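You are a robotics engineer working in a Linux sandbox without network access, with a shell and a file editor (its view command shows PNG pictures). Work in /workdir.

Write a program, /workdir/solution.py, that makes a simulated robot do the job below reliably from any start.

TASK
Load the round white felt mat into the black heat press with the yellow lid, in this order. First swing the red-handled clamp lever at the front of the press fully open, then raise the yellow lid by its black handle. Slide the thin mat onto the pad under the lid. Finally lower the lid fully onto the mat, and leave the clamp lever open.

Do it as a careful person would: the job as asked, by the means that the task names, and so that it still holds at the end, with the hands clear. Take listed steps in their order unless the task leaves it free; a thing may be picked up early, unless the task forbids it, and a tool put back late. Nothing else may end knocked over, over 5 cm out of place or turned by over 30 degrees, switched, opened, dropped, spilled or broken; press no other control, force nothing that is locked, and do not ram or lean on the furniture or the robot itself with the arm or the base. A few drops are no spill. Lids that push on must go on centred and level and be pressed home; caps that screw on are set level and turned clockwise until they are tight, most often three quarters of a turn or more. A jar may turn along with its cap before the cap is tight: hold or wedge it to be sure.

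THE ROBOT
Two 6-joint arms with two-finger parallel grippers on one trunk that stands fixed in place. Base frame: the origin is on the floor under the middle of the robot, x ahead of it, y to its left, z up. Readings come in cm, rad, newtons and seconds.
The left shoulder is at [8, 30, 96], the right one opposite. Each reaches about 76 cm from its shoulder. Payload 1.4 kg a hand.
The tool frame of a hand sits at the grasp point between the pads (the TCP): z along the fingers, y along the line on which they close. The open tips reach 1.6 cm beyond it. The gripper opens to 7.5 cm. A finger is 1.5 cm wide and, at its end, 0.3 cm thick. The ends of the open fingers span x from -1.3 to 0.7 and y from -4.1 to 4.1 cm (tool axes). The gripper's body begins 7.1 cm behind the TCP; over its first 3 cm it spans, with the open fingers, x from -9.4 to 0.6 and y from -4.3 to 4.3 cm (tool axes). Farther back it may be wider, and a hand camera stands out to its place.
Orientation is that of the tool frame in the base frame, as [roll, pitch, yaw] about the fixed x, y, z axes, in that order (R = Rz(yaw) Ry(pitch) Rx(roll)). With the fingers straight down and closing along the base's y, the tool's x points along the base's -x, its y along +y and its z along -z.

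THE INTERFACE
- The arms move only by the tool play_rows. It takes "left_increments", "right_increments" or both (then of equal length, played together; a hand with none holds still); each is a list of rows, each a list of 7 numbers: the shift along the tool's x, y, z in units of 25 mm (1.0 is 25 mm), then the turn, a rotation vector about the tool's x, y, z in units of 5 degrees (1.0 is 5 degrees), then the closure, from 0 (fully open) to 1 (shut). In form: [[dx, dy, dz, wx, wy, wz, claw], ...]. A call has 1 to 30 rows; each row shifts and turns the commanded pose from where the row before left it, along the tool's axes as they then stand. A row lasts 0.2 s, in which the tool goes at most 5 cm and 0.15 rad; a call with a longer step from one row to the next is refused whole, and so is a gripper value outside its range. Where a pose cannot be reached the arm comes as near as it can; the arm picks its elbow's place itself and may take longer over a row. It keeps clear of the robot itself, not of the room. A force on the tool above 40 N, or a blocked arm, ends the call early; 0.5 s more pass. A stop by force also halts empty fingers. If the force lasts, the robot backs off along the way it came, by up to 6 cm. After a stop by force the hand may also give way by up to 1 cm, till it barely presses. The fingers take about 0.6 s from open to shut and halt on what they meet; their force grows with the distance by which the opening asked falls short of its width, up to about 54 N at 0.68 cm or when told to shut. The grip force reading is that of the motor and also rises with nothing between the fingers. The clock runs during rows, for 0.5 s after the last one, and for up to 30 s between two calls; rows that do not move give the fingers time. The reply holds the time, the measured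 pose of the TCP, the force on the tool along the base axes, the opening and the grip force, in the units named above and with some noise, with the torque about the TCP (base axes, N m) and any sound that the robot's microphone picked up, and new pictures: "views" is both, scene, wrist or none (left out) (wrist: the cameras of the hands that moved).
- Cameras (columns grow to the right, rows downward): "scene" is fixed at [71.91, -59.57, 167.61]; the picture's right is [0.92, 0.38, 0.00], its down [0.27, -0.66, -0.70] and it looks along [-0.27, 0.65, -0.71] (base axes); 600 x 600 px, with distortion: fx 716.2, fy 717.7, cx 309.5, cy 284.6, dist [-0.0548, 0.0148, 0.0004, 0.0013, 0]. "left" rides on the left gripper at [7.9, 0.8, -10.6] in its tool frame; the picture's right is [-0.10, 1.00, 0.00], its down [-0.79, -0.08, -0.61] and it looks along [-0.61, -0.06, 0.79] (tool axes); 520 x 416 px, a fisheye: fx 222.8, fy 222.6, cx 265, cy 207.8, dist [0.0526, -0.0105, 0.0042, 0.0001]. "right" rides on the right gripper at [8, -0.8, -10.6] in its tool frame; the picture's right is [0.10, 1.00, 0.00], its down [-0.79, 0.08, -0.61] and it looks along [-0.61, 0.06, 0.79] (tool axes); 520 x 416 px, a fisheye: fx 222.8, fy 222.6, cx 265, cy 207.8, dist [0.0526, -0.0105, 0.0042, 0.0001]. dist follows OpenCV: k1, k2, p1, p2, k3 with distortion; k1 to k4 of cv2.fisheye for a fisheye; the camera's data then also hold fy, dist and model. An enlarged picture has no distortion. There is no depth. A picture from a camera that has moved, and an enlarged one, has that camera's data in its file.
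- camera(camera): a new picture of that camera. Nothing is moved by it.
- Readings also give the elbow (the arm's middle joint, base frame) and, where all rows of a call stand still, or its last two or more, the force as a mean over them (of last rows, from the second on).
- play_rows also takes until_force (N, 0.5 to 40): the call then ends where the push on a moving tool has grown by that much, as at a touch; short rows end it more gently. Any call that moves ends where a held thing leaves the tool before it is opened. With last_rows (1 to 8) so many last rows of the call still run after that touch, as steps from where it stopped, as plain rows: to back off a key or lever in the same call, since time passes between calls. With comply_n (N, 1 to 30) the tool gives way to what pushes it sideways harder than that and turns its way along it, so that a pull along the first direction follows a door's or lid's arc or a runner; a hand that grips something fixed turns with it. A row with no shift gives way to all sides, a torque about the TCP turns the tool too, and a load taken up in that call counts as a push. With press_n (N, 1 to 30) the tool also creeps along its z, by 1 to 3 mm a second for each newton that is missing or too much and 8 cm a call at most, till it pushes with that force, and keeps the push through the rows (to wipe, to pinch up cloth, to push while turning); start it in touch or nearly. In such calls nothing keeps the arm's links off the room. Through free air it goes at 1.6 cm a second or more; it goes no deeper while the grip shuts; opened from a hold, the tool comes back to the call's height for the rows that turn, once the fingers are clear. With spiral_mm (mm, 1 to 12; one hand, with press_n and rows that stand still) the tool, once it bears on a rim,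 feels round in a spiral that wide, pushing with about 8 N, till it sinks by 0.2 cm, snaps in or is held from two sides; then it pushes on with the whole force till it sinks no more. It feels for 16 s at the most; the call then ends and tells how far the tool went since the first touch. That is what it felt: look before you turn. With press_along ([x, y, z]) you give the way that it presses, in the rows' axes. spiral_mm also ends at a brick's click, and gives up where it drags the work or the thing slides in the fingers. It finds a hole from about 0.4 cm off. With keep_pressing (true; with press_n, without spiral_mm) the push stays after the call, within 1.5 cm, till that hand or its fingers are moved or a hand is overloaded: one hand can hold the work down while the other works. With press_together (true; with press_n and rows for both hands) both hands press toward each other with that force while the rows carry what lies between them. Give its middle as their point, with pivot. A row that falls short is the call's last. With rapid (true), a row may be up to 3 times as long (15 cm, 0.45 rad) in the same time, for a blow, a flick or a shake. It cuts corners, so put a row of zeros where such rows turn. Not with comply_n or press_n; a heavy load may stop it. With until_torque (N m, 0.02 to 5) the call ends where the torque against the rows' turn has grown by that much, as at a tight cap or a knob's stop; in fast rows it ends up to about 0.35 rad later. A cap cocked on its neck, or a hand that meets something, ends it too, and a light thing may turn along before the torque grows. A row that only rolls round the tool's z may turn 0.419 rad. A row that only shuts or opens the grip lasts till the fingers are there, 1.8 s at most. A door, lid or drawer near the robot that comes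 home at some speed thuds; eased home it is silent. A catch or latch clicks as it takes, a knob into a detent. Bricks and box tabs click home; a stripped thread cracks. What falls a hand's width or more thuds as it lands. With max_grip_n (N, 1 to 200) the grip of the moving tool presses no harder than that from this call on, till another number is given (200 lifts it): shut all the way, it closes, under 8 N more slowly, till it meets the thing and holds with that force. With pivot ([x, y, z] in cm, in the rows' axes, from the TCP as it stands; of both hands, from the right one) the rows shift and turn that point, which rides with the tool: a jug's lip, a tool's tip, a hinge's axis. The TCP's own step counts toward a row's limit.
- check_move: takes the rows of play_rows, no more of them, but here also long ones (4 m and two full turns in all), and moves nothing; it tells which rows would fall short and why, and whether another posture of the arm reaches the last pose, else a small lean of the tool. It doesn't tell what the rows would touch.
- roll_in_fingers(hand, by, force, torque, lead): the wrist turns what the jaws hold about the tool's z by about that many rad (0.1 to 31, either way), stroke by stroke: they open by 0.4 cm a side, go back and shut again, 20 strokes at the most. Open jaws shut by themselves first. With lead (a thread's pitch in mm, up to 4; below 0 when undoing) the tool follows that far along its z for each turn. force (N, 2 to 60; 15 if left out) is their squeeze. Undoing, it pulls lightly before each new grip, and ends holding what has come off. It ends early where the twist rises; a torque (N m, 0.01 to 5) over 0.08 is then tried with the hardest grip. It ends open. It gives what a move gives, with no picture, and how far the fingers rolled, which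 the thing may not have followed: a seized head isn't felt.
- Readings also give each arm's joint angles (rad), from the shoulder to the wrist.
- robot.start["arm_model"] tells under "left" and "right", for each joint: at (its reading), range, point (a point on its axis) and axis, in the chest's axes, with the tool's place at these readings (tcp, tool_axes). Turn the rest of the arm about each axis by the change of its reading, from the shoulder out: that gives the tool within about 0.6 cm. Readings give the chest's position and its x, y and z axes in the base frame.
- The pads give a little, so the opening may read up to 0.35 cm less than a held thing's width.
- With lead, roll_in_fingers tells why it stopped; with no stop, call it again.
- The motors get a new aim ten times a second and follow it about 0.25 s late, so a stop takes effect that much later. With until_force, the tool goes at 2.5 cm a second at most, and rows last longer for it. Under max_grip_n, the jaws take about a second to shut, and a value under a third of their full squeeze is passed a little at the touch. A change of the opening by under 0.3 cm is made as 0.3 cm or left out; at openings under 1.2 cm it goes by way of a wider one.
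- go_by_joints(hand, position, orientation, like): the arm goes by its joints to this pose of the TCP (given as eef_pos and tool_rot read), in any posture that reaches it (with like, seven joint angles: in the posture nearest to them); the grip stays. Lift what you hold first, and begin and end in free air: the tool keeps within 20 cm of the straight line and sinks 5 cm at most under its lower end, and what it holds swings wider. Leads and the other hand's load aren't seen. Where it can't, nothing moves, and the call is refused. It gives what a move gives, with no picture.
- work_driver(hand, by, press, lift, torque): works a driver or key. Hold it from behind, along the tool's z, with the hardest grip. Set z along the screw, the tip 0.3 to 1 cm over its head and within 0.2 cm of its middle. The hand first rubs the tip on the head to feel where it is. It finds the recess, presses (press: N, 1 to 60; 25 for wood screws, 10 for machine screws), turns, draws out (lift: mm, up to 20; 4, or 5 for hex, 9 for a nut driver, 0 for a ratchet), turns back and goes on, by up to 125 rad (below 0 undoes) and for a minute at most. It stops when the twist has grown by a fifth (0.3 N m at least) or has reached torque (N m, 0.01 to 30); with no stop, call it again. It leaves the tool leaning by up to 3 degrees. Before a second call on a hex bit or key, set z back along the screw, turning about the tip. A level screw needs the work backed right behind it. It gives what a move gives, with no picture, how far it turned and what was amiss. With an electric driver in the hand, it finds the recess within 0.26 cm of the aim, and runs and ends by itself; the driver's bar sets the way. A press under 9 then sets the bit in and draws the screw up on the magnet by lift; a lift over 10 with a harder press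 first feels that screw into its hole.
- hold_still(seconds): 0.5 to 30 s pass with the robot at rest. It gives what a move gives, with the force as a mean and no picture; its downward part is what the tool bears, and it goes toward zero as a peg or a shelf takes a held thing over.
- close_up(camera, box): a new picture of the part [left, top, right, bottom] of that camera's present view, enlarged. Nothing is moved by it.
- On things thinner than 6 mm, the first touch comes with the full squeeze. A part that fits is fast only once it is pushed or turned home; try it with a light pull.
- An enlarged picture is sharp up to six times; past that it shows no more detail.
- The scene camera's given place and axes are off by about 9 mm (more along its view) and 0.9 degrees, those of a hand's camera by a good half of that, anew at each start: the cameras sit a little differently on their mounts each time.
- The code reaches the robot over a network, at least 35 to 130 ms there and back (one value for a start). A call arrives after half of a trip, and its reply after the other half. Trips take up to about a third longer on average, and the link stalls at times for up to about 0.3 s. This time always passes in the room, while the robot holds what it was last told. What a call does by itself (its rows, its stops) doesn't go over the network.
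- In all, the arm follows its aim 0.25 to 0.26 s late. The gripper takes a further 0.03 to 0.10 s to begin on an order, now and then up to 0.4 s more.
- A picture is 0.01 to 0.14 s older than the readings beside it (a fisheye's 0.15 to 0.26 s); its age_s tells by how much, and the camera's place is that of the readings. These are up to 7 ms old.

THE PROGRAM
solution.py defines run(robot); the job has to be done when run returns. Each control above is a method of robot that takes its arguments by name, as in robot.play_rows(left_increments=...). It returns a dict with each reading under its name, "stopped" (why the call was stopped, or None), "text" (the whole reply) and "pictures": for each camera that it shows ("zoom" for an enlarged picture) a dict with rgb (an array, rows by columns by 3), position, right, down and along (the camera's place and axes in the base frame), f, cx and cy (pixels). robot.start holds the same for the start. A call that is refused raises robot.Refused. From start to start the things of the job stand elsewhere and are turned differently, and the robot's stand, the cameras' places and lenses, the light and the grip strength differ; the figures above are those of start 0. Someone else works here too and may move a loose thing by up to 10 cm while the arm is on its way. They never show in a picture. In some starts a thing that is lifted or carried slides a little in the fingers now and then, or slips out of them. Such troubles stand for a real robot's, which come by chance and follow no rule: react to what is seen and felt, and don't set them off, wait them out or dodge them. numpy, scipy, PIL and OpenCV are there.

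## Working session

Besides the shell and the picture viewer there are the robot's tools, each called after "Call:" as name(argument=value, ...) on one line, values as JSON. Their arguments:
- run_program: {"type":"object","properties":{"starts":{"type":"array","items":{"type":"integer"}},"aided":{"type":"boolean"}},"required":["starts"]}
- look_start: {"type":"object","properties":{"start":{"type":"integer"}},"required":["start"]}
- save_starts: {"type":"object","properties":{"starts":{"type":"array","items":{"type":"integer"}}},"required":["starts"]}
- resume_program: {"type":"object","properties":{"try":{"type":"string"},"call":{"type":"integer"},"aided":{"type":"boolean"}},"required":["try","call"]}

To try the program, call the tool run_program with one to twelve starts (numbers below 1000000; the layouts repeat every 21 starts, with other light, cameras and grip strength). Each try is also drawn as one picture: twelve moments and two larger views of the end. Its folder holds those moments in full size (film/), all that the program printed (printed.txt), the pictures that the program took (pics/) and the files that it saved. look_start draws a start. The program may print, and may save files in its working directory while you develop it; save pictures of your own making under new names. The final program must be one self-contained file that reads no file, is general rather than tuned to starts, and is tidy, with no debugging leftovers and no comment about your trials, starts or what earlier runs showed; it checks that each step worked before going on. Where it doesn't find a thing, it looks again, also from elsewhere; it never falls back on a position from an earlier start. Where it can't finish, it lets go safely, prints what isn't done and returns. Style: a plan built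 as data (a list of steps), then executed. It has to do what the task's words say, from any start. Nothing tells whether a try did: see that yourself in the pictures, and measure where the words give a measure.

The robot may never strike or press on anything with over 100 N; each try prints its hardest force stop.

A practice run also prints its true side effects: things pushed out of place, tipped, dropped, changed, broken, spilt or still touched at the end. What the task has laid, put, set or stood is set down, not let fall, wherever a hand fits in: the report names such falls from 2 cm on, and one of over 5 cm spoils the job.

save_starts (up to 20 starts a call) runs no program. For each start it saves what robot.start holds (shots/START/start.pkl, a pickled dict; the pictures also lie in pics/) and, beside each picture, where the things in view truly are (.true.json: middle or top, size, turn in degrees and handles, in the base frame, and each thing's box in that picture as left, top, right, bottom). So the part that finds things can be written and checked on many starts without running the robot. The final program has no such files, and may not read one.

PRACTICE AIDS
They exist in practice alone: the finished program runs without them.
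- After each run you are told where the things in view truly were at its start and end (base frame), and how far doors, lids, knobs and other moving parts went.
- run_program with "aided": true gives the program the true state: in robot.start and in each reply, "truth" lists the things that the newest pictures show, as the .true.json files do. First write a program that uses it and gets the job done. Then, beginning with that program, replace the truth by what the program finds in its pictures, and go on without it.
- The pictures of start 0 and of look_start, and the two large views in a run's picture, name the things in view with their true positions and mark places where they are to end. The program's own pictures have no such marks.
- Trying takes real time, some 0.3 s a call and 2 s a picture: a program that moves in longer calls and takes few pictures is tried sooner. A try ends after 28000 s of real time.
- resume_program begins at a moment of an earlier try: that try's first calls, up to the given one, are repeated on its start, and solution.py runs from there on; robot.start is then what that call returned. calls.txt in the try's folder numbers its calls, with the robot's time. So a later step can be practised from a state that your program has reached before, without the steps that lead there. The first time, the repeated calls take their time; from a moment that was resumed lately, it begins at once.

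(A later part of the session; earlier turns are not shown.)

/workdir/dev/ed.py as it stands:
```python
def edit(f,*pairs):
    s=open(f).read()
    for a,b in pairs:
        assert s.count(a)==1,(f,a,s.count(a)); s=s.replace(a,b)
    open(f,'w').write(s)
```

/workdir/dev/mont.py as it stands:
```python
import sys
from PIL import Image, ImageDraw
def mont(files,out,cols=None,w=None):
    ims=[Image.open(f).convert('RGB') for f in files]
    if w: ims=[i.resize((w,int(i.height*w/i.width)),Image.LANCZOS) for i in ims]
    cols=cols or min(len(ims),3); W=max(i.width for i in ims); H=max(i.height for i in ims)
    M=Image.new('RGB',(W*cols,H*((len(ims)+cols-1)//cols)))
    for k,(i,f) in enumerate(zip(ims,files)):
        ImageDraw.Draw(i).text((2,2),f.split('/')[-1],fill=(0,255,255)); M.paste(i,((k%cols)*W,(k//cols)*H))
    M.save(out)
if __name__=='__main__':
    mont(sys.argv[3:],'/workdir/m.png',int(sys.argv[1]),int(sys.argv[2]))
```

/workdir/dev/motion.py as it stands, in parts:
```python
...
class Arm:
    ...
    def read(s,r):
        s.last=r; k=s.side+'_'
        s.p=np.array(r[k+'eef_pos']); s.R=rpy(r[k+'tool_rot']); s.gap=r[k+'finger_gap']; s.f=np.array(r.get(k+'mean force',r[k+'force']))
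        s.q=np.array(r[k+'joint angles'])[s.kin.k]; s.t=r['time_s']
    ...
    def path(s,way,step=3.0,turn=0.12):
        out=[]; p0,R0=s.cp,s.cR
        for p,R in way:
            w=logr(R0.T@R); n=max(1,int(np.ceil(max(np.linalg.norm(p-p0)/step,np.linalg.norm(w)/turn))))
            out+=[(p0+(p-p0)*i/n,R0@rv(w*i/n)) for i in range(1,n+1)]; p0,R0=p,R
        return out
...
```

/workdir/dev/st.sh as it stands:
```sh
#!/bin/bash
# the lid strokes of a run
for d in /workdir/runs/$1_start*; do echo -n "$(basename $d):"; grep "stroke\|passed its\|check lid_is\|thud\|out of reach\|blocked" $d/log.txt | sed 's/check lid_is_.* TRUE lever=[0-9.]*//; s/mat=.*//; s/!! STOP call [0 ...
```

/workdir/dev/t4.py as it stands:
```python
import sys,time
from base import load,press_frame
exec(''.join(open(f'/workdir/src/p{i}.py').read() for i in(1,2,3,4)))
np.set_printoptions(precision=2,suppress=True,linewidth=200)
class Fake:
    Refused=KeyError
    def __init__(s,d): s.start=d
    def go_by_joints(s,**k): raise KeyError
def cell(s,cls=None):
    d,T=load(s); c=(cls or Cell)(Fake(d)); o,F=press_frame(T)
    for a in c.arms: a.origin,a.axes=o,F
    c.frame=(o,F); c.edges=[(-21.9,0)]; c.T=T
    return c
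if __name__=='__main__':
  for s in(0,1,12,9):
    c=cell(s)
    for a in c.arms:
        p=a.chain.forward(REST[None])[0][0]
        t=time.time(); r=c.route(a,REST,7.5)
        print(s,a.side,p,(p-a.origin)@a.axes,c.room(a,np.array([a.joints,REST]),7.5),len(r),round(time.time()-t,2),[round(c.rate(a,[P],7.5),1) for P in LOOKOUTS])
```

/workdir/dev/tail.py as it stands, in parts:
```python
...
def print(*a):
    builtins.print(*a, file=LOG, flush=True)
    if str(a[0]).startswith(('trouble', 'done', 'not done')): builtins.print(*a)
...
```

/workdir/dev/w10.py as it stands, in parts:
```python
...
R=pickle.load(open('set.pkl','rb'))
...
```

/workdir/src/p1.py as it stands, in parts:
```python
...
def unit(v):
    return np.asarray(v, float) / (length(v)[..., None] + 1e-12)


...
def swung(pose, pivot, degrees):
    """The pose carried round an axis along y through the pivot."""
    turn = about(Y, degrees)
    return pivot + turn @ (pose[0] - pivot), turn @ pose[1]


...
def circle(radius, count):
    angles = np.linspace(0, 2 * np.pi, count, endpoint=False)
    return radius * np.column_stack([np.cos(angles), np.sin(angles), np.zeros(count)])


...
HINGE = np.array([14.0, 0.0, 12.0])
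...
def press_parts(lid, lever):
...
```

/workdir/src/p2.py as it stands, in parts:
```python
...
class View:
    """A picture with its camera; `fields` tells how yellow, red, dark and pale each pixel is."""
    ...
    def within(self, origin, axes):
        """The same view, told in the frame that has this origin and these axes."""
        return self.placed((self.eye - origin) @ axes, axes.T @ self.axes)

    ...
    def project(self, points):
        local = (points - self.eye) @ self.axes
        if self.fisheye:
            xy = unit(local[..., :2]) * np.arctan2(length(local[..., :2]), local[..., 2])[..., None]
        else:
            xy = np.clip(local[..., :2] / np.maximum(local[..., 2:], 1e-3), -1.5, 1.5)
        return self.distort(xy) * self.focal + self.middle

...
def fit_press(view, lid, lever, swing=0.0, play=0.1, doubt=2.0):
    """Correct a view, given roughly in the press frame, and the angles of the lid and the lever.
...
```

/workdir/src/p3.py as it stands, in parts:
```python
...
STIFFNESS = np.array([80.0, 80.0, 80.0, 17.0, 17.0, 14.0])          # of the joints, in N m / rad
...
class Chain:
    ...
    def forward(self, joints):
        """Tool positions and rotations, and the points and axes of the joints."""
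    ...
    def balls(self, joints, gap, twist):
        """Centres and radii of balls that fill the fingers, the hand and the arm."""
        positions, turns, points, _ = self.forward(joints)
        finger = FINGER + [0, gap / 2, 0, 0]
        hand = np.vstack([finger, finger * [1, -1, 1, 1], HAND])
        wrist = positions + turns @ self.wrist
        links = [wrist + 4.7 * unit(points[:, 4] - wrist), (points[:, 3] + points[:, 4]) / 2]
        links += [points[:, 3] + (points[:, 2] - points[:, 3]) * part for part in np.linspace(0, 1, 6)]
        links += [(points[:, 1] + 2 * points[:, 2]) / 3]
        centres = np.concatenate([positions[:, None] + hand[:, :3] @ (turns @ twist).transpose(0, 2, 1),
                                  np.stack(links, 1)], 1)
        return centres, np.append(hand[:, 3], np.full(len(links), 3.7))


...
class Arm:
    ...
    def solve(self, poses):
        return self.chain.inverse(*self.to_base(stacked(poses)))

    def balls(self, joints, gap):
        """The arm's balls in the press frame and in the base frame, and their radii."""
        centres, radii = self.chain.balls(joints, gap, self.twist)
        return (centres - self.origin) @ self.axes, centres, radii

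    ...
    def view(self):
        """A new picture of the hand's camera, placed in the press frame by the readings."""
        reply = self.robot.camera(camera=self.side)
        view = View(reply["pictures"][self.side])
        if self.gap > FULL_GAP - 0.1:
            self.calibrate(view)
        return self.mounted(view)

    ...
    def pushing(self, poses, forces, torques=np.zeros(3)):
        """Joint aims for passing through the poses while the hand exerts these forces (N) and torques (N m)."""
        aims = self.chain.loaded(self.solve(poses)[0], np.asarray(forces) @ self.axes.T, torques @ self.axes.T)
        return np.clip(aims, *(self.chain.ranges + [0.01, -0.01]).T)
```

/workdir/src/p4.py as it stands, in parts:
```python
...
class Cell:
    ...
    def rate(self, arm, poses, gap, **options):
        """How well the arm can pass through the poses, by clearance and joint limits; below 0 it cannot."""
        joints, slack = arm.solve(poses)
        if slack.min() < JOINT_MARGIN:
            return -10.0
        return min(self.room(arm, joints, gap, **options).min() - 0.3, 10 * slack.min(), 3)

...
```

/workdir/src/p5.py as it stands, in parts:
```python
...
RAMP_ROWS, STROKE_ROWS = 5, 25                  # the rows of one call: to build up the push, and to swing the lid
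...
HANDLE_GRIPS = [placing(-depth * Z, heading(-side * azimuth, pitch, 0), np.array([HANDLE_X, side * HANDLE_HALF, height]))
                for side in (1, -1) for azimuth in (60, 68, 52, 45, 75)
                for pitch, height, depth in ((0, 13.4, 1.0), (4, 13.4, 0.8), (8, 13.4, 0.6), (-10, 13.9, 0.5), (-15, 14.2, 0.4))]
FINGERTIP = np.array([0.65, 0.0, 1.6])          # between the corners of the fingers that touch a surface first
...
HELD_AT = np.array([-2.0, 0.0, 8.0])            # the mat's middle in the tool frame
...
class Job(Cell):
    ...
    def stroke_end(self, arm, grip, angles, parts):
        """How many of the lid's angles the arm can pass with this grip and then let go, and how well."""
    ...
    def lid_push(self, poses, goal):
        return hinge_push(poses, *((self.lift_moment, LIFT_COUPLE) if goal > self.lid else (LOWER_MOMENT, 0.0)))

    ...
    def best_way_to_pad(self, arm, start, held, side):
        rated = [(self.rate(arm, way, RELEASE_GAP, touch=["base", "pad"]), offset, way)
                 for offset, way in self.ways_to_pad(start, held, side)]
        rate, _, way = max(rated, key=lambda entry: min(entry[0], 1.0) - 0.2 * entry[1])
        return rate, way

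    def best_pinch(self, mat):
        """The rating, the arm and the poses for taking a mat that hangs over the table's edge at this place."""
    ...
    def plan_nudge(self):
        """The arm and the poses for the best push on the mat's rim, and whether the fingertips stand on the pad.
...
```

View /workdir/m.png

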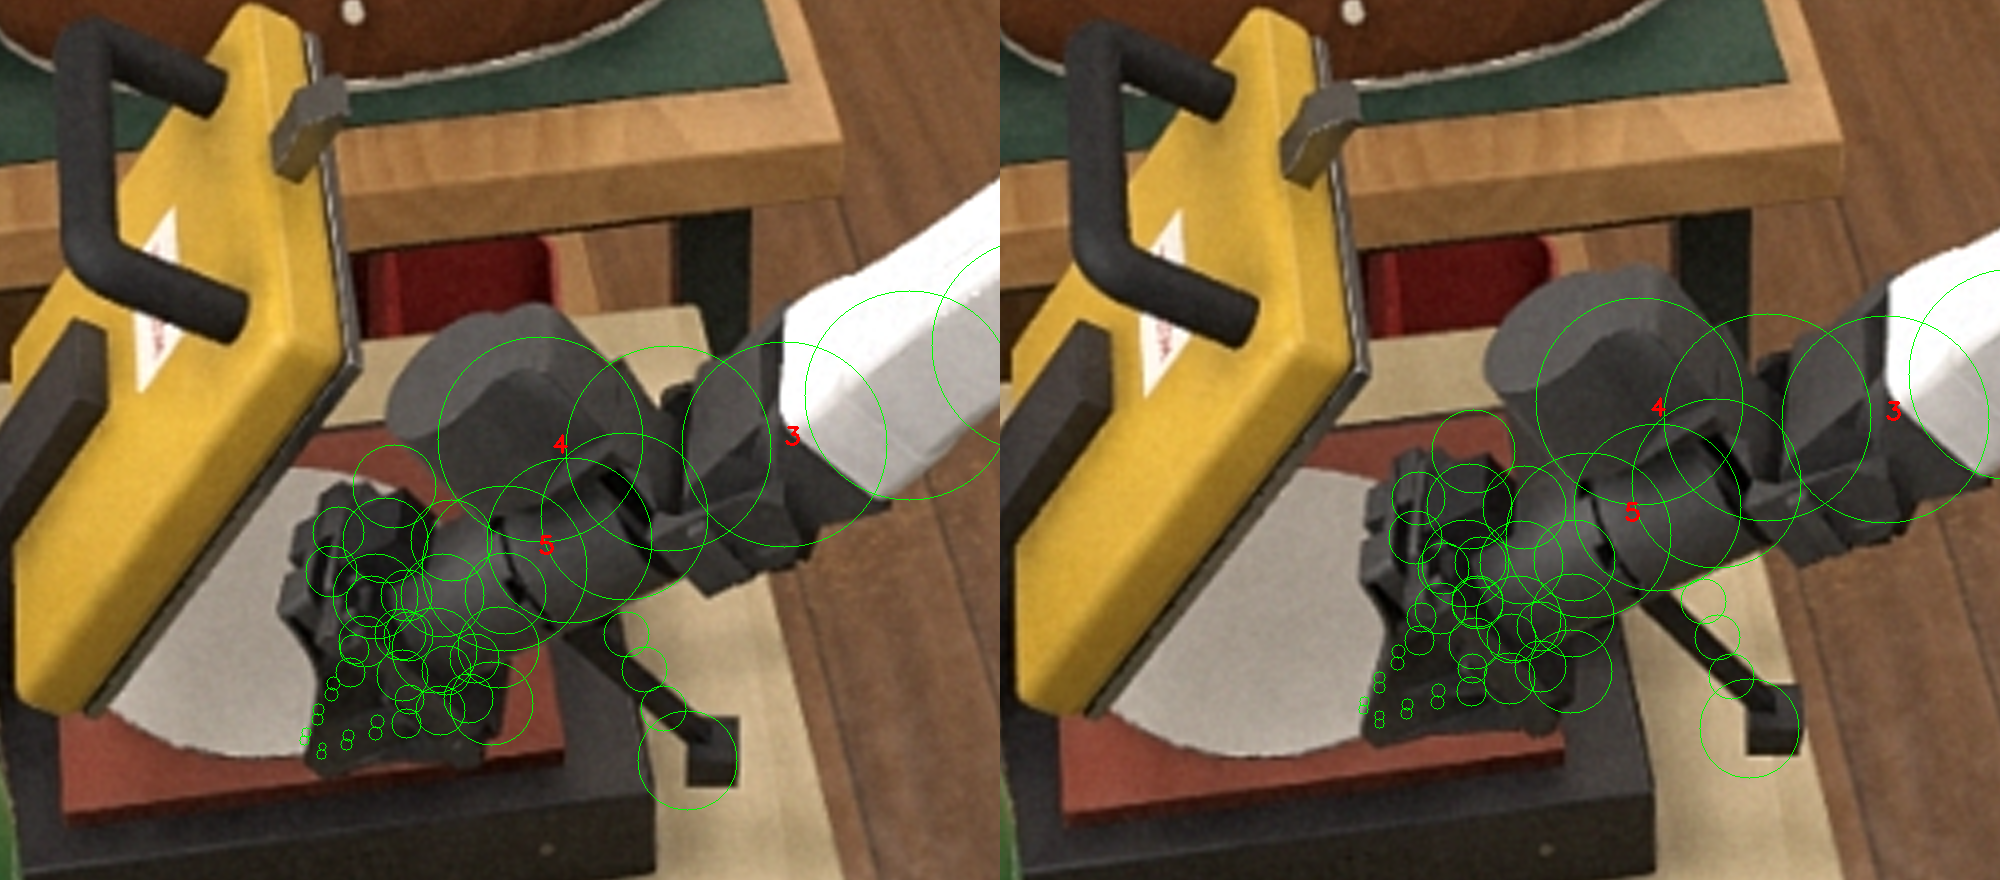

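```bash
cd /workdir/dev; cat > x2.py <<'E'
from t4 import *
import json
from PIL import Image
exec(open('/workdir/src/p5.py').read())
ims=[]
for s,side in ((31,0),(25,0),(25,1),(22,0),(12,0),(9,0)):
    c=cell(s,Job); a=c.arms[side]; S=c.robot.start['pictures']['scene']
    sv=fit_press(View(S).within(*c.frame),0,0,2,.1,2.0)
    j=a.joints[None]; p,R,P,A=a.chain.forward(j); P=(P[0]-a.origin)@a.axes; A=A[0]@a.axes
    w=(p[0]+R[0]@a.chain.wrist-a.origin)@a.axes; ax=unit(P[4]-w)
    K=6; im=cv2.resize(S['rgb'],None,fx=K,fy=K,interpolation=cv2.INTER_CUBIC)
    e1=unit(np.cross(ax,A[3])); e2=np.cross(ax,e1)
    for h,col in ((3.5,(255,0,0)),(7.5,(0,255,255))):
        for q in circle(3.1,40): cv2.circle(im,tuple(int(x) for x in (sv.view.project(w+h*ax+q[0]*e1+q[1]*e2)+.5)*K),2,col,-1)
    cs,_,r=a.balls(j,7.5)
    for q,rr in zip(cs[0][37:],r[37:]):
        px=sv.view.project(q); d=(q-sv.view.eye)@sv.view.axes[:,2]
        cv2.circle(im,tuple(int(x) for x in (px+.5)*K),int(rr/d*sv.view.focal[0]*K),(0,255,0),1)
    x,y=((sv.view.project(w+3*ax)+.5)*K).astype(int); print(s,side,x/K,y/K)
    im=cv2.copyMakeBorder(im,2000,2000,2000,2000,0); x+=2000;y+=2000
    if 350<x<im.shape[1]-350 and 350<y<im.shape[0]-350: ims.append(im[y-350:y+350,x-350:x+350])
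while len(ims)%3: ims.append(ims[0]*0)
Image.fromarray(np.vstack([np.hstack(ims[i:i+3]) for i in range(0,len(ims),3)])).save('/workdir/m.png')
E
python3 x2.py
```

```text
31 0 346.6666666666667 165.33333333333334
25 0 353.6666666666667 217.16666666666666
25 1 276.0 631.6666666666666
22 0 141.5 459.3333333333333
12 0 99.83333333333333 405.0
9 0 121.33333333333333 331.3333333333333
```

View /workdir/m.png

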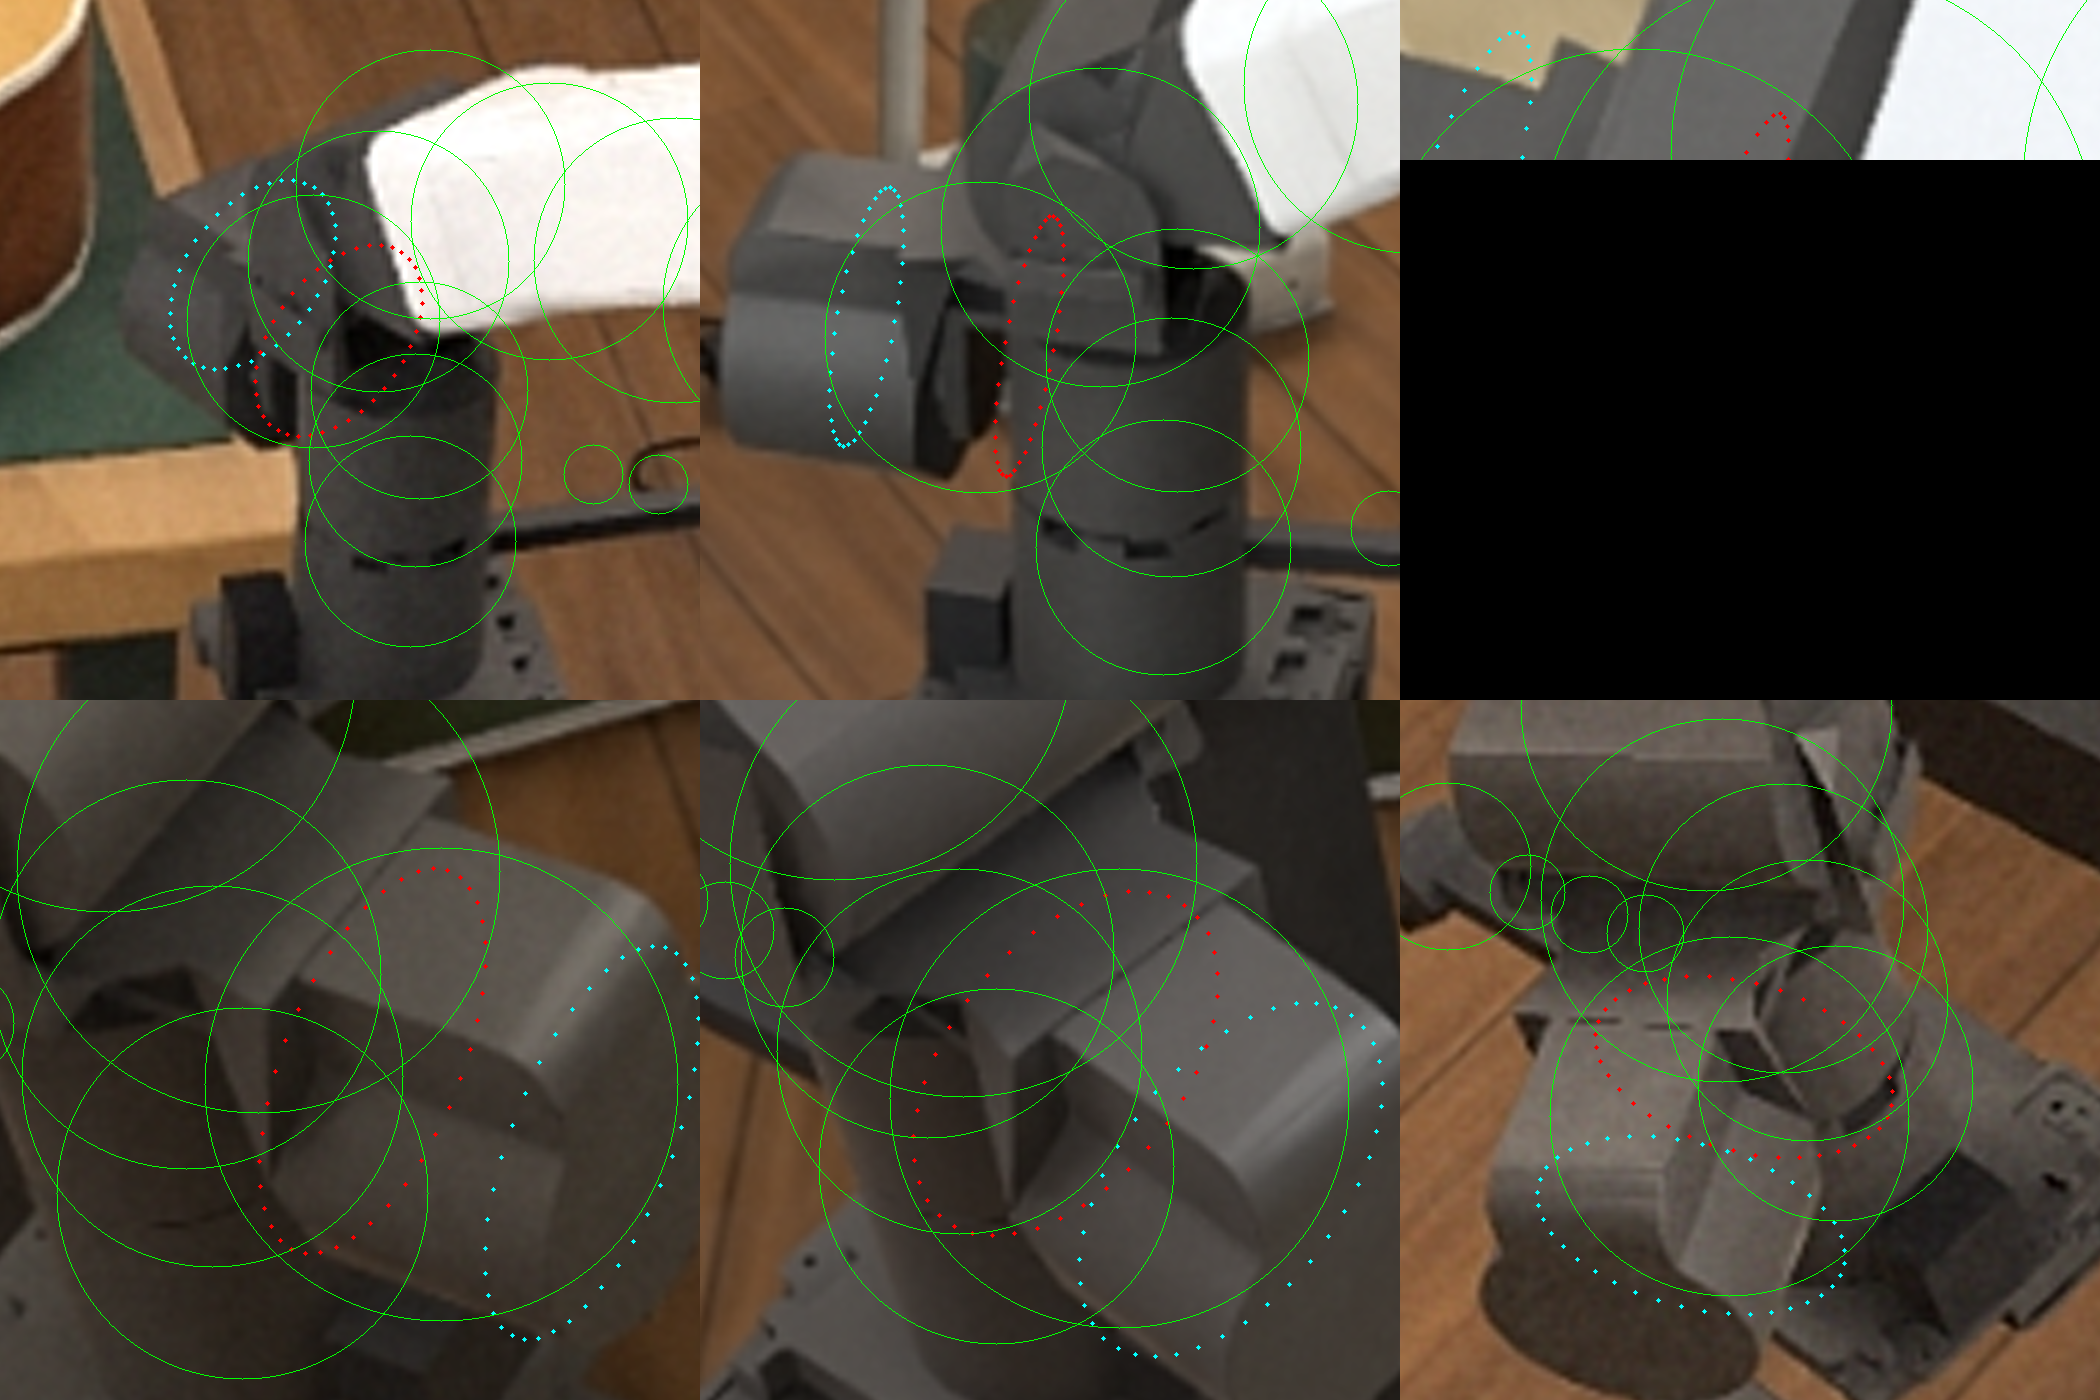

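```bash
cd /workdir; ls runs/044_start29/pics/*left.png | head -4; python3 dev/mont.py 3 640 runs/044_start25/pics/034_left.png runs/044_start25/pics/041_scene.png runs/044_start25/pics/043_left.png; dev/st.sh 044
```

```text
runs/044_start29/pics/000_left.png
runs/044_start29/pics/008_left.png
runs/044_start29/pics/038_left.png
runs/044_start29/pics/048_left.png
044_start22: -0.0 | l (-75,-10) [ 0.37 53.2 ] BLOCK28 41.6 | l (-68,-10) [41.89 58. ] BLOCK17 52.5 | l (-60,-15) [52.55 58. ] BLOCK11 55.1 54.4 | l (-75,-10) [53.41 0. ] STOP26 54.3 | l (-75,-10) [54. 0.] BLOCK10 0.2 
044_start24: -0.0 | l (-68,-10) [ 0. 58.] BLOCK15 2.3 | r (-68,-10) [ 2.23 34.76] STOP20 28.8 | l (-60,-15) [29.14 58. ] BLOCK24 53.9 53.3 | l (-75,-10) [53.34 0. ] BLOCK11 0.2 
044_start25: -0.0 | l (-68,0) [ 0. 55.58] -0.0 | l (-68,0) [ 0. 55.58] STOP1 -0.0 | l (-68,0) [ 0. 55.58] -0.0 | l (-68,0) [ 0. 55.58] -0.0 | l (-68,0) [ 0. 55.58] -0.0 | l (-68,0) [ 0. 55.58] -0.0 | l (-68,0) [ 0. 55.58] -0.0 | l (-68,0) [ 0. 55.58] -0.0 
044_start26: -0.0 | l (-60,0) [ 0. 55.58] BLOCK14 0.1 | r (-60,0) [ 0. 33.83] STOP20 29.3 | l (-60,-10) [27.89 58. ] BLOCK25 53.7 | l (-60,-10) [52.31 58. ] BLOCK12 58.6 58.0 | l (-68,-10) [57.58 0. ] 0.2 
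044_start29: -0.0 | l (-68,0) [ 0. 55.58] -0.0 | l (-68,0) [ 0. 55.58] -0.0 | l (-68,0) [ 0. 55.58] -0.0 | l (-68,0) [ 0. 55.58] -0.0 | l (-68,0) [ 0. 55.58] -0.0 | l (-68,0) [ 0. 55.58] -0.0 | l (-68,0) [ 0. 55.58] -0.0 | l (-68,0) [ 0. 55.58] -0.0 
044_start30: -0.0 | r (-60,0) [ 0. 53.17] 49.4 | r (-60,-10) [48.61 58. ] 55.7 54.9 | r (-60,0) [54.73 2.38] 3.5 | r (-60,0) [2.95 0. ] 0.2 
044_start31: -0.0 | r (-60,4) [ 0. 50.75] 47.3 | r (-60,-10) [46.62 58. ] 55.1 STOP1 STOP3 BLOCK3 BLOCK3 BLOCK3 53.8 | r (-60,0) [53.26 2.31] 1.6 | r (-60,0) [1.18 0. ] 0.2 
044_start37: -0.0 | r (-60,0) [ 0. 53.17] 48.7 | r (-60,-10) [48.38 58. ] 54.8 54.3 | r (-60,0) [54.74 1.52] 1.1 | r (-60,0) [0.6 0. ] 0.2 
044_start38: -0.0 | l (-60,0) [ 0.27 58. ] BLOCK30 50.0 | l (-60,0) [49.83 58. ] BLOCK13 55.2 54.2 | l (-60,0) [54.82 0. ] BLOCK9 0.2 
044_start40: -0.0 | l (-68,-10) [ 0. 58.] 48.2 | l (-60,-15) [48.18 58. ] BLOCK13 53.1 | l (-60,-10) [52.21 58. ] BLOCK11 56.5 55.3 | l (-68,-10) [55.09 0. ] STOP25 55.2 | l (-68,-10) [55.22 0. ] BLOCK10 0.2 
```

View /workdir/m.png

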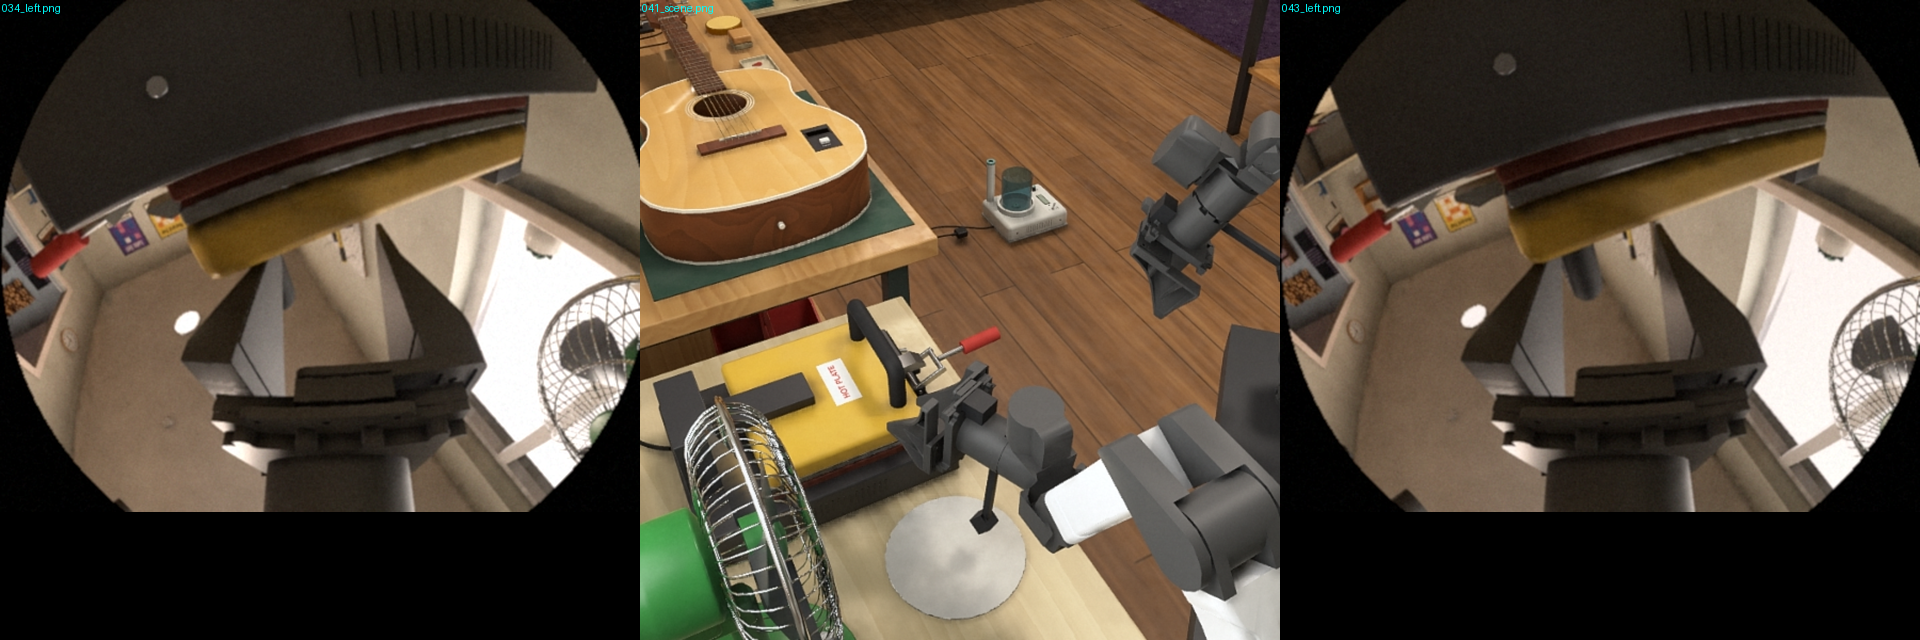

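```bash
cd /workdir/dev; cat > x3.py <<'E'
from t4 import *
exec(open('/workdir/src/p5.py').read())
for s in (0,1,12,9):
    c=cell(s,Job); c.lever=65
    for lid in (0,28,45):
        c.lid=lid; goal=58
        count = min(int(abs(goal - c.lid) / 2) + 4, STROKE_ROWS)
        angles = goal + (c.lid - goal) * np.linspace(1, 0, count); parts=[press_parts(a,65) for a in angles]
        for arm in c.arms:
            res=[]
            for g in HANDLE_GRIPS:
                n,e=c.stroke_end(arm,g,angles,parts)
                if n>1:
                    P=[swung(g,HINGE,a) for a in angles[[0,n-1]]]
                    T=(arm.pushing(P,*c.lid_push(P,goal))-arm.solve(P)[0])*STIFFNESS
                    z=g[1][:,2]
                    res.append((n+4*min(e,.6),'(%d,%d) to %.0f e%.1f'%(round(np.degrees(np.arctan2(z[1],z[0]))),round(-np.degrees(np.arcsin(z[2]))),angles[n-1],e),T[0].round(1),T[1].round(1)))
            res.sort(key=lambda r:-r[0])
            for r in res[:1]: print(s,lid,arm.side,*r[1:])
E
python3 x3.py
```

```text
0 0 right (-60,0) to 39 e0.5 [ 0.3 -8.9 -5.8 -2.1 -0.2 -1.2] [ 2.9 -5.6 -4.5 -1.9 -0.5 -1.2]
0 0 left (-68,0) to 56 e0.9 [ -0.8 -12.3  -8.4  -4.5   0.2   1.3] [-10.9  -5.1  -4.3  -2.2   2.3   1.3]
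0 28 right (-60,-15) to 48 e1.0 [ 2.3 -6.5 -6.5 -1.7 -1.6 -1.2] [ 3.3 -3.2 -3.3 -1.5 -1.8 -1.2]
0 28 left (-60,-10) to 58 e1.0 [ -6.8 -10.   -7.7  -3.7   1.6   1.2] [-11.1  -4.3  -3.8  -2.1   2.4   1.2]
0 45 right (-60,-15) to 48 e1.0 [ 3.2 -3.8 -4.2 -1.5 -1.7 -1.2] [ 3.3 -3.3 -3.4 -1.5 -1.8 -1.2]
0 45 left (-60,-10) to 58 e1.0 [-9.6 -7.2 -6.  -2.8  2.1  1.2] [-11.1  -4.3  -3.8  -2.1   2.4   1.2]
1 0 right (-60,0) to 29 e0.8 [ 0.3 -9.9 -6.2 -2.1 -0.2 -1.3] [ 2.3 -7.8 -5.9 -2.  -0.5 -1.3]
1 0 left (-68,-10) to 58 e0.3 [ -1.1 -12.   -8.   -4.5   0.4   1.3] [-11.1  -4.   -3.7  -1.9   2.5   1.3]
1 28 right (-45,-15) to 41 e0.7 [ 2.3 -7.5 -7.2 -2.5 -1.1 -1. ] [ 3.  -5.3 -4.6 -2.4 -1.2 -1. ]
1 28 left (-60,-15) to 58 e1.0 [-6.9 -9.8 -7.7 -3.6  1.6  1.2] [-11.2  -4.   -3.5  -2.    2.4   1.2]
1 45 left (-60,-15) to 58 e1.0 [-9.6 -6.9 -5.9 -2.8  2.2  1.2] [-11.2  -4.   -3.5  -2.    2.4   1.2]
12 0 right (-60,0) to 29 e0.8 [ 0.2 -9.5 -5.9 -1.8 -0.2 -1.2] [ 1.8 -7.5 -5.6 -1.8 -0.3 -1.2]
12 0 left (-60,0) to 58 e0.8 [ -0.8 -11.4  -7.9  -4.3   0.2   1.2] [-10.3  -3.8  -3.7  -2.2   2.1   1.2]
12 28 right (-52,-15) to 41 e0.9 [ 1.7 -7.1 -6.6 -1.9 -1.3 -1.1] [ 2.3 -5.  -4.3 -1.9 -1.4 -1.1]
12 28 left (-60,0) to 58 e0.9 [-6.2 -9.5 -8.  -3.7  1.4  1.2] [-10.3  -3.8  -3.7  -2.2   2.1   1.2]
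12 45 left (-60,0) to 58 e0.9 [-8.8 -6.7 -6.1 -2.9  1.8  1.2] [-10.3  -3.8  -3.7  -2.2   2.1   1.2]
9 0 right (-60,0) to 53 e0.5 [ 0.2 -6.1 -4.4 -1.9 -0.2 -1.2] [ 2.8 -1.3 -3.  -1.8 -0.4 -1.2]
9 28 right (-60,-10) to 58 e1.0 [ 1.8 -4.3 -6.6 -1.6 -1.2 -1.2] [ 2.9 -0.1 -2.7 -1.6 -1.3 -1.2]
9 45 right (-60,-10) to 58 e1.0 [ 2.5 -2.2 -5.1 -1.6 -1.3 -1.2] [ 2.9 -0.1 -2.7 -1.6 -1.3 -1.2]
```

```bash
cd /workdir/dev; cat > x4.py <<'E'
from t4 import *
exec(open('/workdir/src/p5.py').read())
import sys
def att(R):
    z = R[:, 2]; return '(%d,%d)' % (round(np.degrees(np.arctan2(z[1], z[0]))), round(np.degrees(-np.arcsin(z[2]))))
for s in (0,1,12,9):
    c=cell(s,Job); c.lever=65; c.lid=53
    r,arm,poses=c.best_pinch(np.array([-18,24,.3])); print('stand',s,'pinch',round(r,2),arm.side,att(poses[2][1]), 'way', round(c.best_way_to_pad(arm,poses[-1],HELD_AT,1)[0],2))
    c.arm=arm
    for m in ((-1.9,7.5),(-2,5),(-1.5,2),(0.9,.4),(-1,1),(0,1.5),(-1.5,0),(0.5,1.5),(-1,-1),(1.5,1.5),(0,-1.5)):
        c.mat=np.array([*m,7.5]); n=c.plan_nudge()
        if n is None: print('  ',m,None); continue
        a,P,on=n; tip=lambda p:(p[0]+p[1]@FINGERTIP).round(1)
        print('  ',m,a.side,att(P[1][1]),tip(P[1])[:2],tip(P[2])[:2],on,'%.1f'%c.rate(a,P,0,touch=['pad','base']))
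E
python3 x4.py > o_before.txt
python3 - <<'E'
import sys; sys.path.insert(0,'/workdir/dev')
from ed import edit
edit('/workdir/src/p3.py',("""        links = [wrist + 4.7 * unit(points[:, 4] - wrist), (points[:, 3] + points[:, 4]) / 2]
""","""        links = [wrist + out * unit(points[:, 4] - wrist) for out in (4.7, 6.8)] + [(points[:, 3] + points[:, 4]) / 2]
"""))
E
python3 x4.py > o_after.txt; paste <(cut -c1-75 o_before.txt) <(cut -c1-75 o_after.txt) | column -t -s $'\t'
```

```text
bash: column: command not found
```

```bash
cd /workdir/dev; paste -d'|' o_before.txt o_after.txt | tr -s ' ' | awk -F'|' '{ if ($1==$2) print $1; else print $1 "  =>  " $2 }'
```

```text
stand 0 pinch 1.0 right (-50,46) way 1.26
 (-1.9, 7.5) right (-60,36) [-1.5 18.2] [-1.8 11.4] False 3.0
 (-2, 5) right (-60,36) [-1.6 15.7] [-1.8 11.4] False 3.0
 (-1.5, 2) right (-70,36) [-7.5 9.6] [-5.6 7.2] True 3.0  =>   (-1.5, 2) right (-70,36) [-7.5 9.6] [-5.6 7.2] True 2.9
 (0.9, 0.4) right (-10,36) [ 1.9 10. ] [1.8 8.8] True 0.0  =>   (0.9, 0.4) left (-30,36) [ 1.9 10. ] [1.8 8.9] True 0.0
 (-1, 1) right (-70,36) [-8. 7.7] [-6.5 6.3] True 3.0  =>   (-1, 1) right (-70,36) [-8. 7.7] [-6.5 6.3] True 2.3
 (0, 1.5) right (-70,36) [-4.8 9.9] [-3.9 8.3] True 2.2
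 (-1.5, 0) right (-70,36) [-10.1 4.6] [-8.3 3.6] True 2.8  =>   (-1.5, 0) right (-60,36) [-10.1 4.6] [-8.4 3.6] True 2.1
 (0.5, 1.5) right (-70,36) [-4.3 9.9] [-3.5 8.5] True 2.1
 (-1, -1) right (0,36) [-8. -7.7] [-6.5 -6.3] True 3.0
 (1.5, 1.5) right (-60,36) [-3.3 9.9] [-2.8 8.9] True 2.4
 (0, -1.5) right (0,36) [-4.8 -9.9] [-3.9 -8.2] True 1.8
stand 1 pinch 1.0 right (-50,40) way 1.35
 (-1.9, 7.5) right (-50,36) [-1.5 18.2] [-1.8 11.3] False 3.0
 (-2, 5) right (-50,36) [-1.6 15.7] [-1.8 11.3] False 3.0
 (-1.5, 2) right (-70,36) [-7.5 9.6] [-5.6 7.2] True 2.2
 (0.9, 0.4) right (-30,36) [ 1.9 10. ] [1.8 8.9] True 0.0  =>   (0.9, 0.4) right (-40,36) [ 1.2 10.1] [1.2 9. ] True 0.3
 (-1, 1) right (-70,36) [-8. 7.7] [-6.5 6.3] True 3.0  =>   (-1, 1) right (-70,36) [-8. 7.7] [-6.5 6.3] True 2.4
 (0, 1.5) right (-60,36) [-4.8 9.9] [-3.9 8.3] True 2.8
 (-1.5, 0) right (-70,36) [-10.1 4.6] [-8.3 3.6] True 2.8  =>   (-1.5, 0) right (-60,36) [-10.1 4.6] [-8.4 3.6] True 2.0
 (0.5, 1.5) right (-60,36) [-4.3 9.9] [-3.5 8.5] True 2.7
 (-1, -1) right (0,36) [-8. -7.7] [-6.5 -6.3] True 2.1
 (1.5, 1.5) right (-60,36) [-3.3 9.9] [-2.8 8.9] True 2.3
 (0, -1.5) right (-10,36) [-6.5 -8.7] [-5.3 -7.4] True 1.2
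stand 12 pinch 1.0 right (-50,46) way 1.04
 (-1.9, 7.5) right (-50,36) [-1.5 18.2] [-1.8 11.3] False 3.0
 (-2, 5) right (-50,36) [-1.6 15.7] [-1.8 11.3] False 3.0
 (-1.5, 2) right (-60,36) [-7.5 9.6] [-5.6 7.2] True 3.0
 (0.9, 0.4) right (-20,36) [ 1.9 10. ] [1.8 8.8] True 0.1  =>   (0.9, 0.4) left (-20,36) [ 1.9 10. ] [1.8 8.8] True 0.2
 (-1, 1) right (-70,36) [-8. 7.7] [-6.5 6.3] True 3.0  =>   (-1, 1) right (-70,36) [-8. 7.7] [-6.5 6.3] True 2.8
 (0, 1.5) right (-60,36) [-4.8 9.9] [-3.9 8.3] True 2.8
 (-1.5, 0) right (-70,36) [-10.1 4.6] [-8.3 3.6] True 2.9  =>   (-1.5, 0) right (-60,36) [-10.1 4.6] [-8.4 3.6] True 2.0
 (0.5, 1.5) right (-60,36) [-4.3 9.9] [-3.5 8.5] True 2.7
 (-1, -1) right (0,36) [-8. -7.7] [-6.5 -6.3] True 3.0
 (1.5, 1.5) right (-60,36) [-3.3 9.9] [-2.8 8.9] True 2.4
 (0, -1.5) right (-10,36) [-4.8 -9.9] [-3.8 -8.1] True 1.2
stand 9 pinch 1.0 right (-50,40) way 1.04
 (-1.9, 7.5) right (-70,36) [-1.5 18.2] [-1.8 11.4] False 3.0
 (-2, 5) right (-70,36) [-1.6 15.7] [-1.8 11.4] False 3.0
 (-1.5, 2) right (-70,36) [-7.5 9.6] [-5.6 7.2] True 3.0
 (0.9, 0.4) right (-30,36) [ 1.9 10. ] [1.8 8.9] True 0.0  =>   (0.9, 0.4) right (-40,36) [ 1.2 10.1] [1.2 9. ] True 0.3
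 (-1, 1) right (-70,36) [-8. 7.7] [-6.5 6.3] True 3.0  =>   (-1, 1) right (-70,36) [-8. 7.7] [-6.5 6.3] True 2.5
 (0, 1.5) right (-70,36) [-4.8 9.9] [-3.9 8.3] True 2.2
 (-1.5, 0) right (-70,36) [-10.1 4.6] [-8.3 3.6] True 2.8  =>   (-1.5, 0) right (-60,36) [-10.1 4.6] [-8.4 3.6] True 2.1
 (0.5, 1.5) right (-70,36) [-4.3 9.9] [-3.5 8.5] True 2.1
 (-1, -1) right (0,36) [-8. -7.7] [-6.5 -6.3] True 3.0
 (1.5, 1.5) right (-60,36) [-3.3 9.9] [-2.8 8.9] True 2.4
 (0, -1.5) right (20,36) [-4.8 -9.9] [-3.9 -8.2] True 2.3
```

```bash
cd /workdir; for s in 22 38 40 30 24 26 37; do echo "== $s"; grep "^  mat \[\|^slide\|wiped\|^  nudge\|trouble" runs/044_start$s/log.txt | grep -v "0.3 \]" | uniq | sed 's/TRUE lever=65.0 lid=[0-9.]*//; s/ tilt=0//' | awk '/^slide/{getline; print; next} /^  nudge/{next} {print}' | cut -c1-110 | tail -n +2; done
```

```text
== 22
  mat [-2.31  7.37  7.5 ]  mat=[-2.4  7.5  7.3]
  nudge right (-50,36) [-2.7 18.1  6.6] [-2.4 11.3  6.6] outside
  mat [-2.    3.93  7.5 ]  mat=[-2.   3.7  7.3]
  nudge right (-50,36) [-1.6 14.6  6.6] [-1.7 11.3  6.6] outside
  mat [-1.99  2.29  7.5 ]  mat=[-2.2  2.3  7.3]
  nudge right (-70,36) [-8.5  9.5  7.2] [-6.1  6.8  7.2] pad
  wiped to [-5.9  7.   8.6] for [-6.1  6.8  7.2]
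  mat [-1.51  1.66  7.5 ]  mat=[-1.7  1.8  7.3]
  nudge right (-70,36) [-8.   8.9  7.2] [-6.1  6.8  7.2] pad
  wiped to [-5.8  6.7  8.9] for [-6.1  6.8  7.2]
  mat [-0.72  0.7   7.5 ]  mat=[-1.   1.   7.3]
  nudge right (-70,36) [-7.7  7.4  7.2] [-6.5  6.3  7.2] pad
  wiped to [-6.3  6.6  8.3] for [-6.5  6.3  7.2]
  mat [ 0.11 -0.02  7.5 ]  mat=[-0.2  0.2  7.3]
trouble: the left arm was stopped on its way
  mat [-0.25  0.06  7.5 ]  mat=[-0.2  0.2  7.3]
== 38
  mat [-2.17  7.01  7.5 ]  mat=[-2.3  7.1  7.3]
  nudge right (-50,36) [-2.5 17.7  6.6] [-2.3 11.3  6.6] outside
  mat [-2.15  4.81  7.5 ]  mat=[-2.2  4.7  7.3]
  nudge right (-50,36) [-2.5 15.5  6.6] [-2.4 11.3  6.6] outside
  mat [-1.99  2.76  7.5 ]  mat=[-2.1  2.7  7.3]
  nudge right (-60,36) [-8.5 10.   7.2] [-5.8  7.   7.2] pad
  wiped to [-5.9  7.3  8.2] for [-5.8  7.   7.2]
  mat [-1.24  1.82  7.5 ]  mat=[-1.2  1.8  7.3]
  nudge right (-60,36) [-6.7  9.9  7.2] [-5.1  7.6  7.2] pad
  wiped to [-5.1  7.9  8.3] for [-5.1  7.6  7.2]
  mat [-0.64  0.84  7.5 ]  mat=[-0.8  1.1  7.3]
  nudge right (-60,36) [-6.6  8.5  7.2] [-5.6  7.2  7.2] pad
  wiped to [-5.6  7.6  8.2] for [-5.6  7.2  7.2]
  mat [-0.28  0.42  7.5 ]  mat=[-0.4  0.6  7.3]
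== 40
  mat [-2.1   6.39  7.5 ]  mat=[-2.2  6.5  7.3]
  nudge right (-50,36) [-2.5 17.1  6.6] [-2.3 11.3  6.6] outside
  mat [-2.21  5.78  7.5 ]  mat=[-2.2  5.6  7.3]
  nudge right (-50,36) [-2.6 16.5  6.6] [-2.4 11.3  6.6] outside
  mat [-2.43  4.75  7.5 ]  mat=[-2.4  4.6  7.3]
  nudge right (-60,36) [-4.3 15.3  6.6] [-3.6 11.4  6.6] outside
  mat [-2.3   2.47  7.5 ]  mat=[-2.4  2.4  7.3]
  nudge right (-70,36) [-8.8  9.7  7.2] [-6.1  6.7  7.2] pad
  wiped to [-6.6  7.   8. ] for [-6.1  6.7  7.2]
  mat [-0.03 -0.08  7.5 ]  mat=[-0.2  0.1  7.3]
trouble: the left arm was stopped on its way
  mat [-0.22  0.16  7.5 ]  mat=[-0.2  0.1  7.3]
== 30
  wiped to [-18.7  23.9   1.6] for [-18.6  23.8   0.3]
  mat [-2.66  7.87  7.5 ]  mat=[-2.7  8.   7.3]
  nudge right (-70,36) [-3.8 18.5  6.6] [-3.  11.4  6.6] outside
  mat [-3.37  3.29  7.5 ]  mat=[-3.4  3.4  7.6] tilt=2
  nudge right (-70,36) [-12.8   8.3   6.6] [-11.3   7.5   6.6] outside
  mat [-3.17  3.38  7.5 ]  mat=[-3.1  3.3  7.3]
  nudge right (-70,36) [-7.2 13.3  6.6] [-6.4 11.4  6.6] outside
  mat [-2.9   3.17  7.5 ]  mat=[-3.   3.1  7.3]
  nudge right (-70,36) [-9.9  9.9  7.2] [-6.4  6.5  7.2] pad
  wiped to [-7.   6.7  8.2] for [-6.4  6.5  7.2]
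  mat [ 0.31 -0.13  7.5 ]  mat=[0.  0.1 7.3]
== 24
  wiped to [-18.4  24.1   1.1] for [-18.8  24.    0.3]
  mat [-2.18  7.22  7.5 ]  mat=[-2.3  7.3  7.3]
  nudge right (-50,36) [-2.6 17.9  6.6] [-2.3 11.3  6.6] outside
  mat [-1.7   2.46  7.5 ]  mat=[-1.7  2.5  7.3]
  nudge right (-70,36) [-8.2  9.7  7.2] [-5.8  7.   7.2] pad
  wiped to [-6.6  7.1  7.6] for [-5.8  7.   7.2]
  mat [0.28 0.49 7.5 ]  mat=[0.1 0.6 7.3]
== 26
  mat [-1.82  6.82  7.5 ]  mat=[-1.9  7.1  7.3]
  nudge right (-60,36) [-1.4 17.5  6.6] [-1.7 11.4  6.6] outside
  mat [-2.16  3.51  7.5 ]  mat=[-2.2  3.5  7.3]
  nudge right (-70,36) [-3.3 14.2  6.6] [-3.  11.4  6.6] outside
  mat [-2.04  2.7   7.5 ]  mat=[-2.1  2.8  7.3]
  nudge right (-70,36) [-8.5  9.9  7.2] [-5.9  7.   7.2] pad
  wiped to [-6.1  7.   7.6] for [-5.9  7.   7.2]
  mat [0.43 0.03 7.5 ]  mat=[0.3 0.3 7.3]
== 37
  wiped to [-18.5  23.8   1.4] for [-18.5  23.8   0.3]
  wiped to [-18.7  24.    1.2] for [-18.5  23.9   0.3]
  mat [-2.03  7.23  7.5 ]  mat=[-2.1  7.3  7.3]
  nudge right (-70,36) [-2.4 17.9  6.6] [-2.2 11.4  6.6] outside
  mat [-3.11  2.95  7.5 ]  mat=[-3.2  3.   7.3]
  nudge right (-70,36) [-10.1   9.7   7.2] [-6.6  6.3  7.2] pad
  wiped to [-7.   6.5  8. ] for [-6.6  6.3  7.2]
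  mat [ 0.17 -0.18  7.5 ]  mat=[0.  0.  7.3]
```

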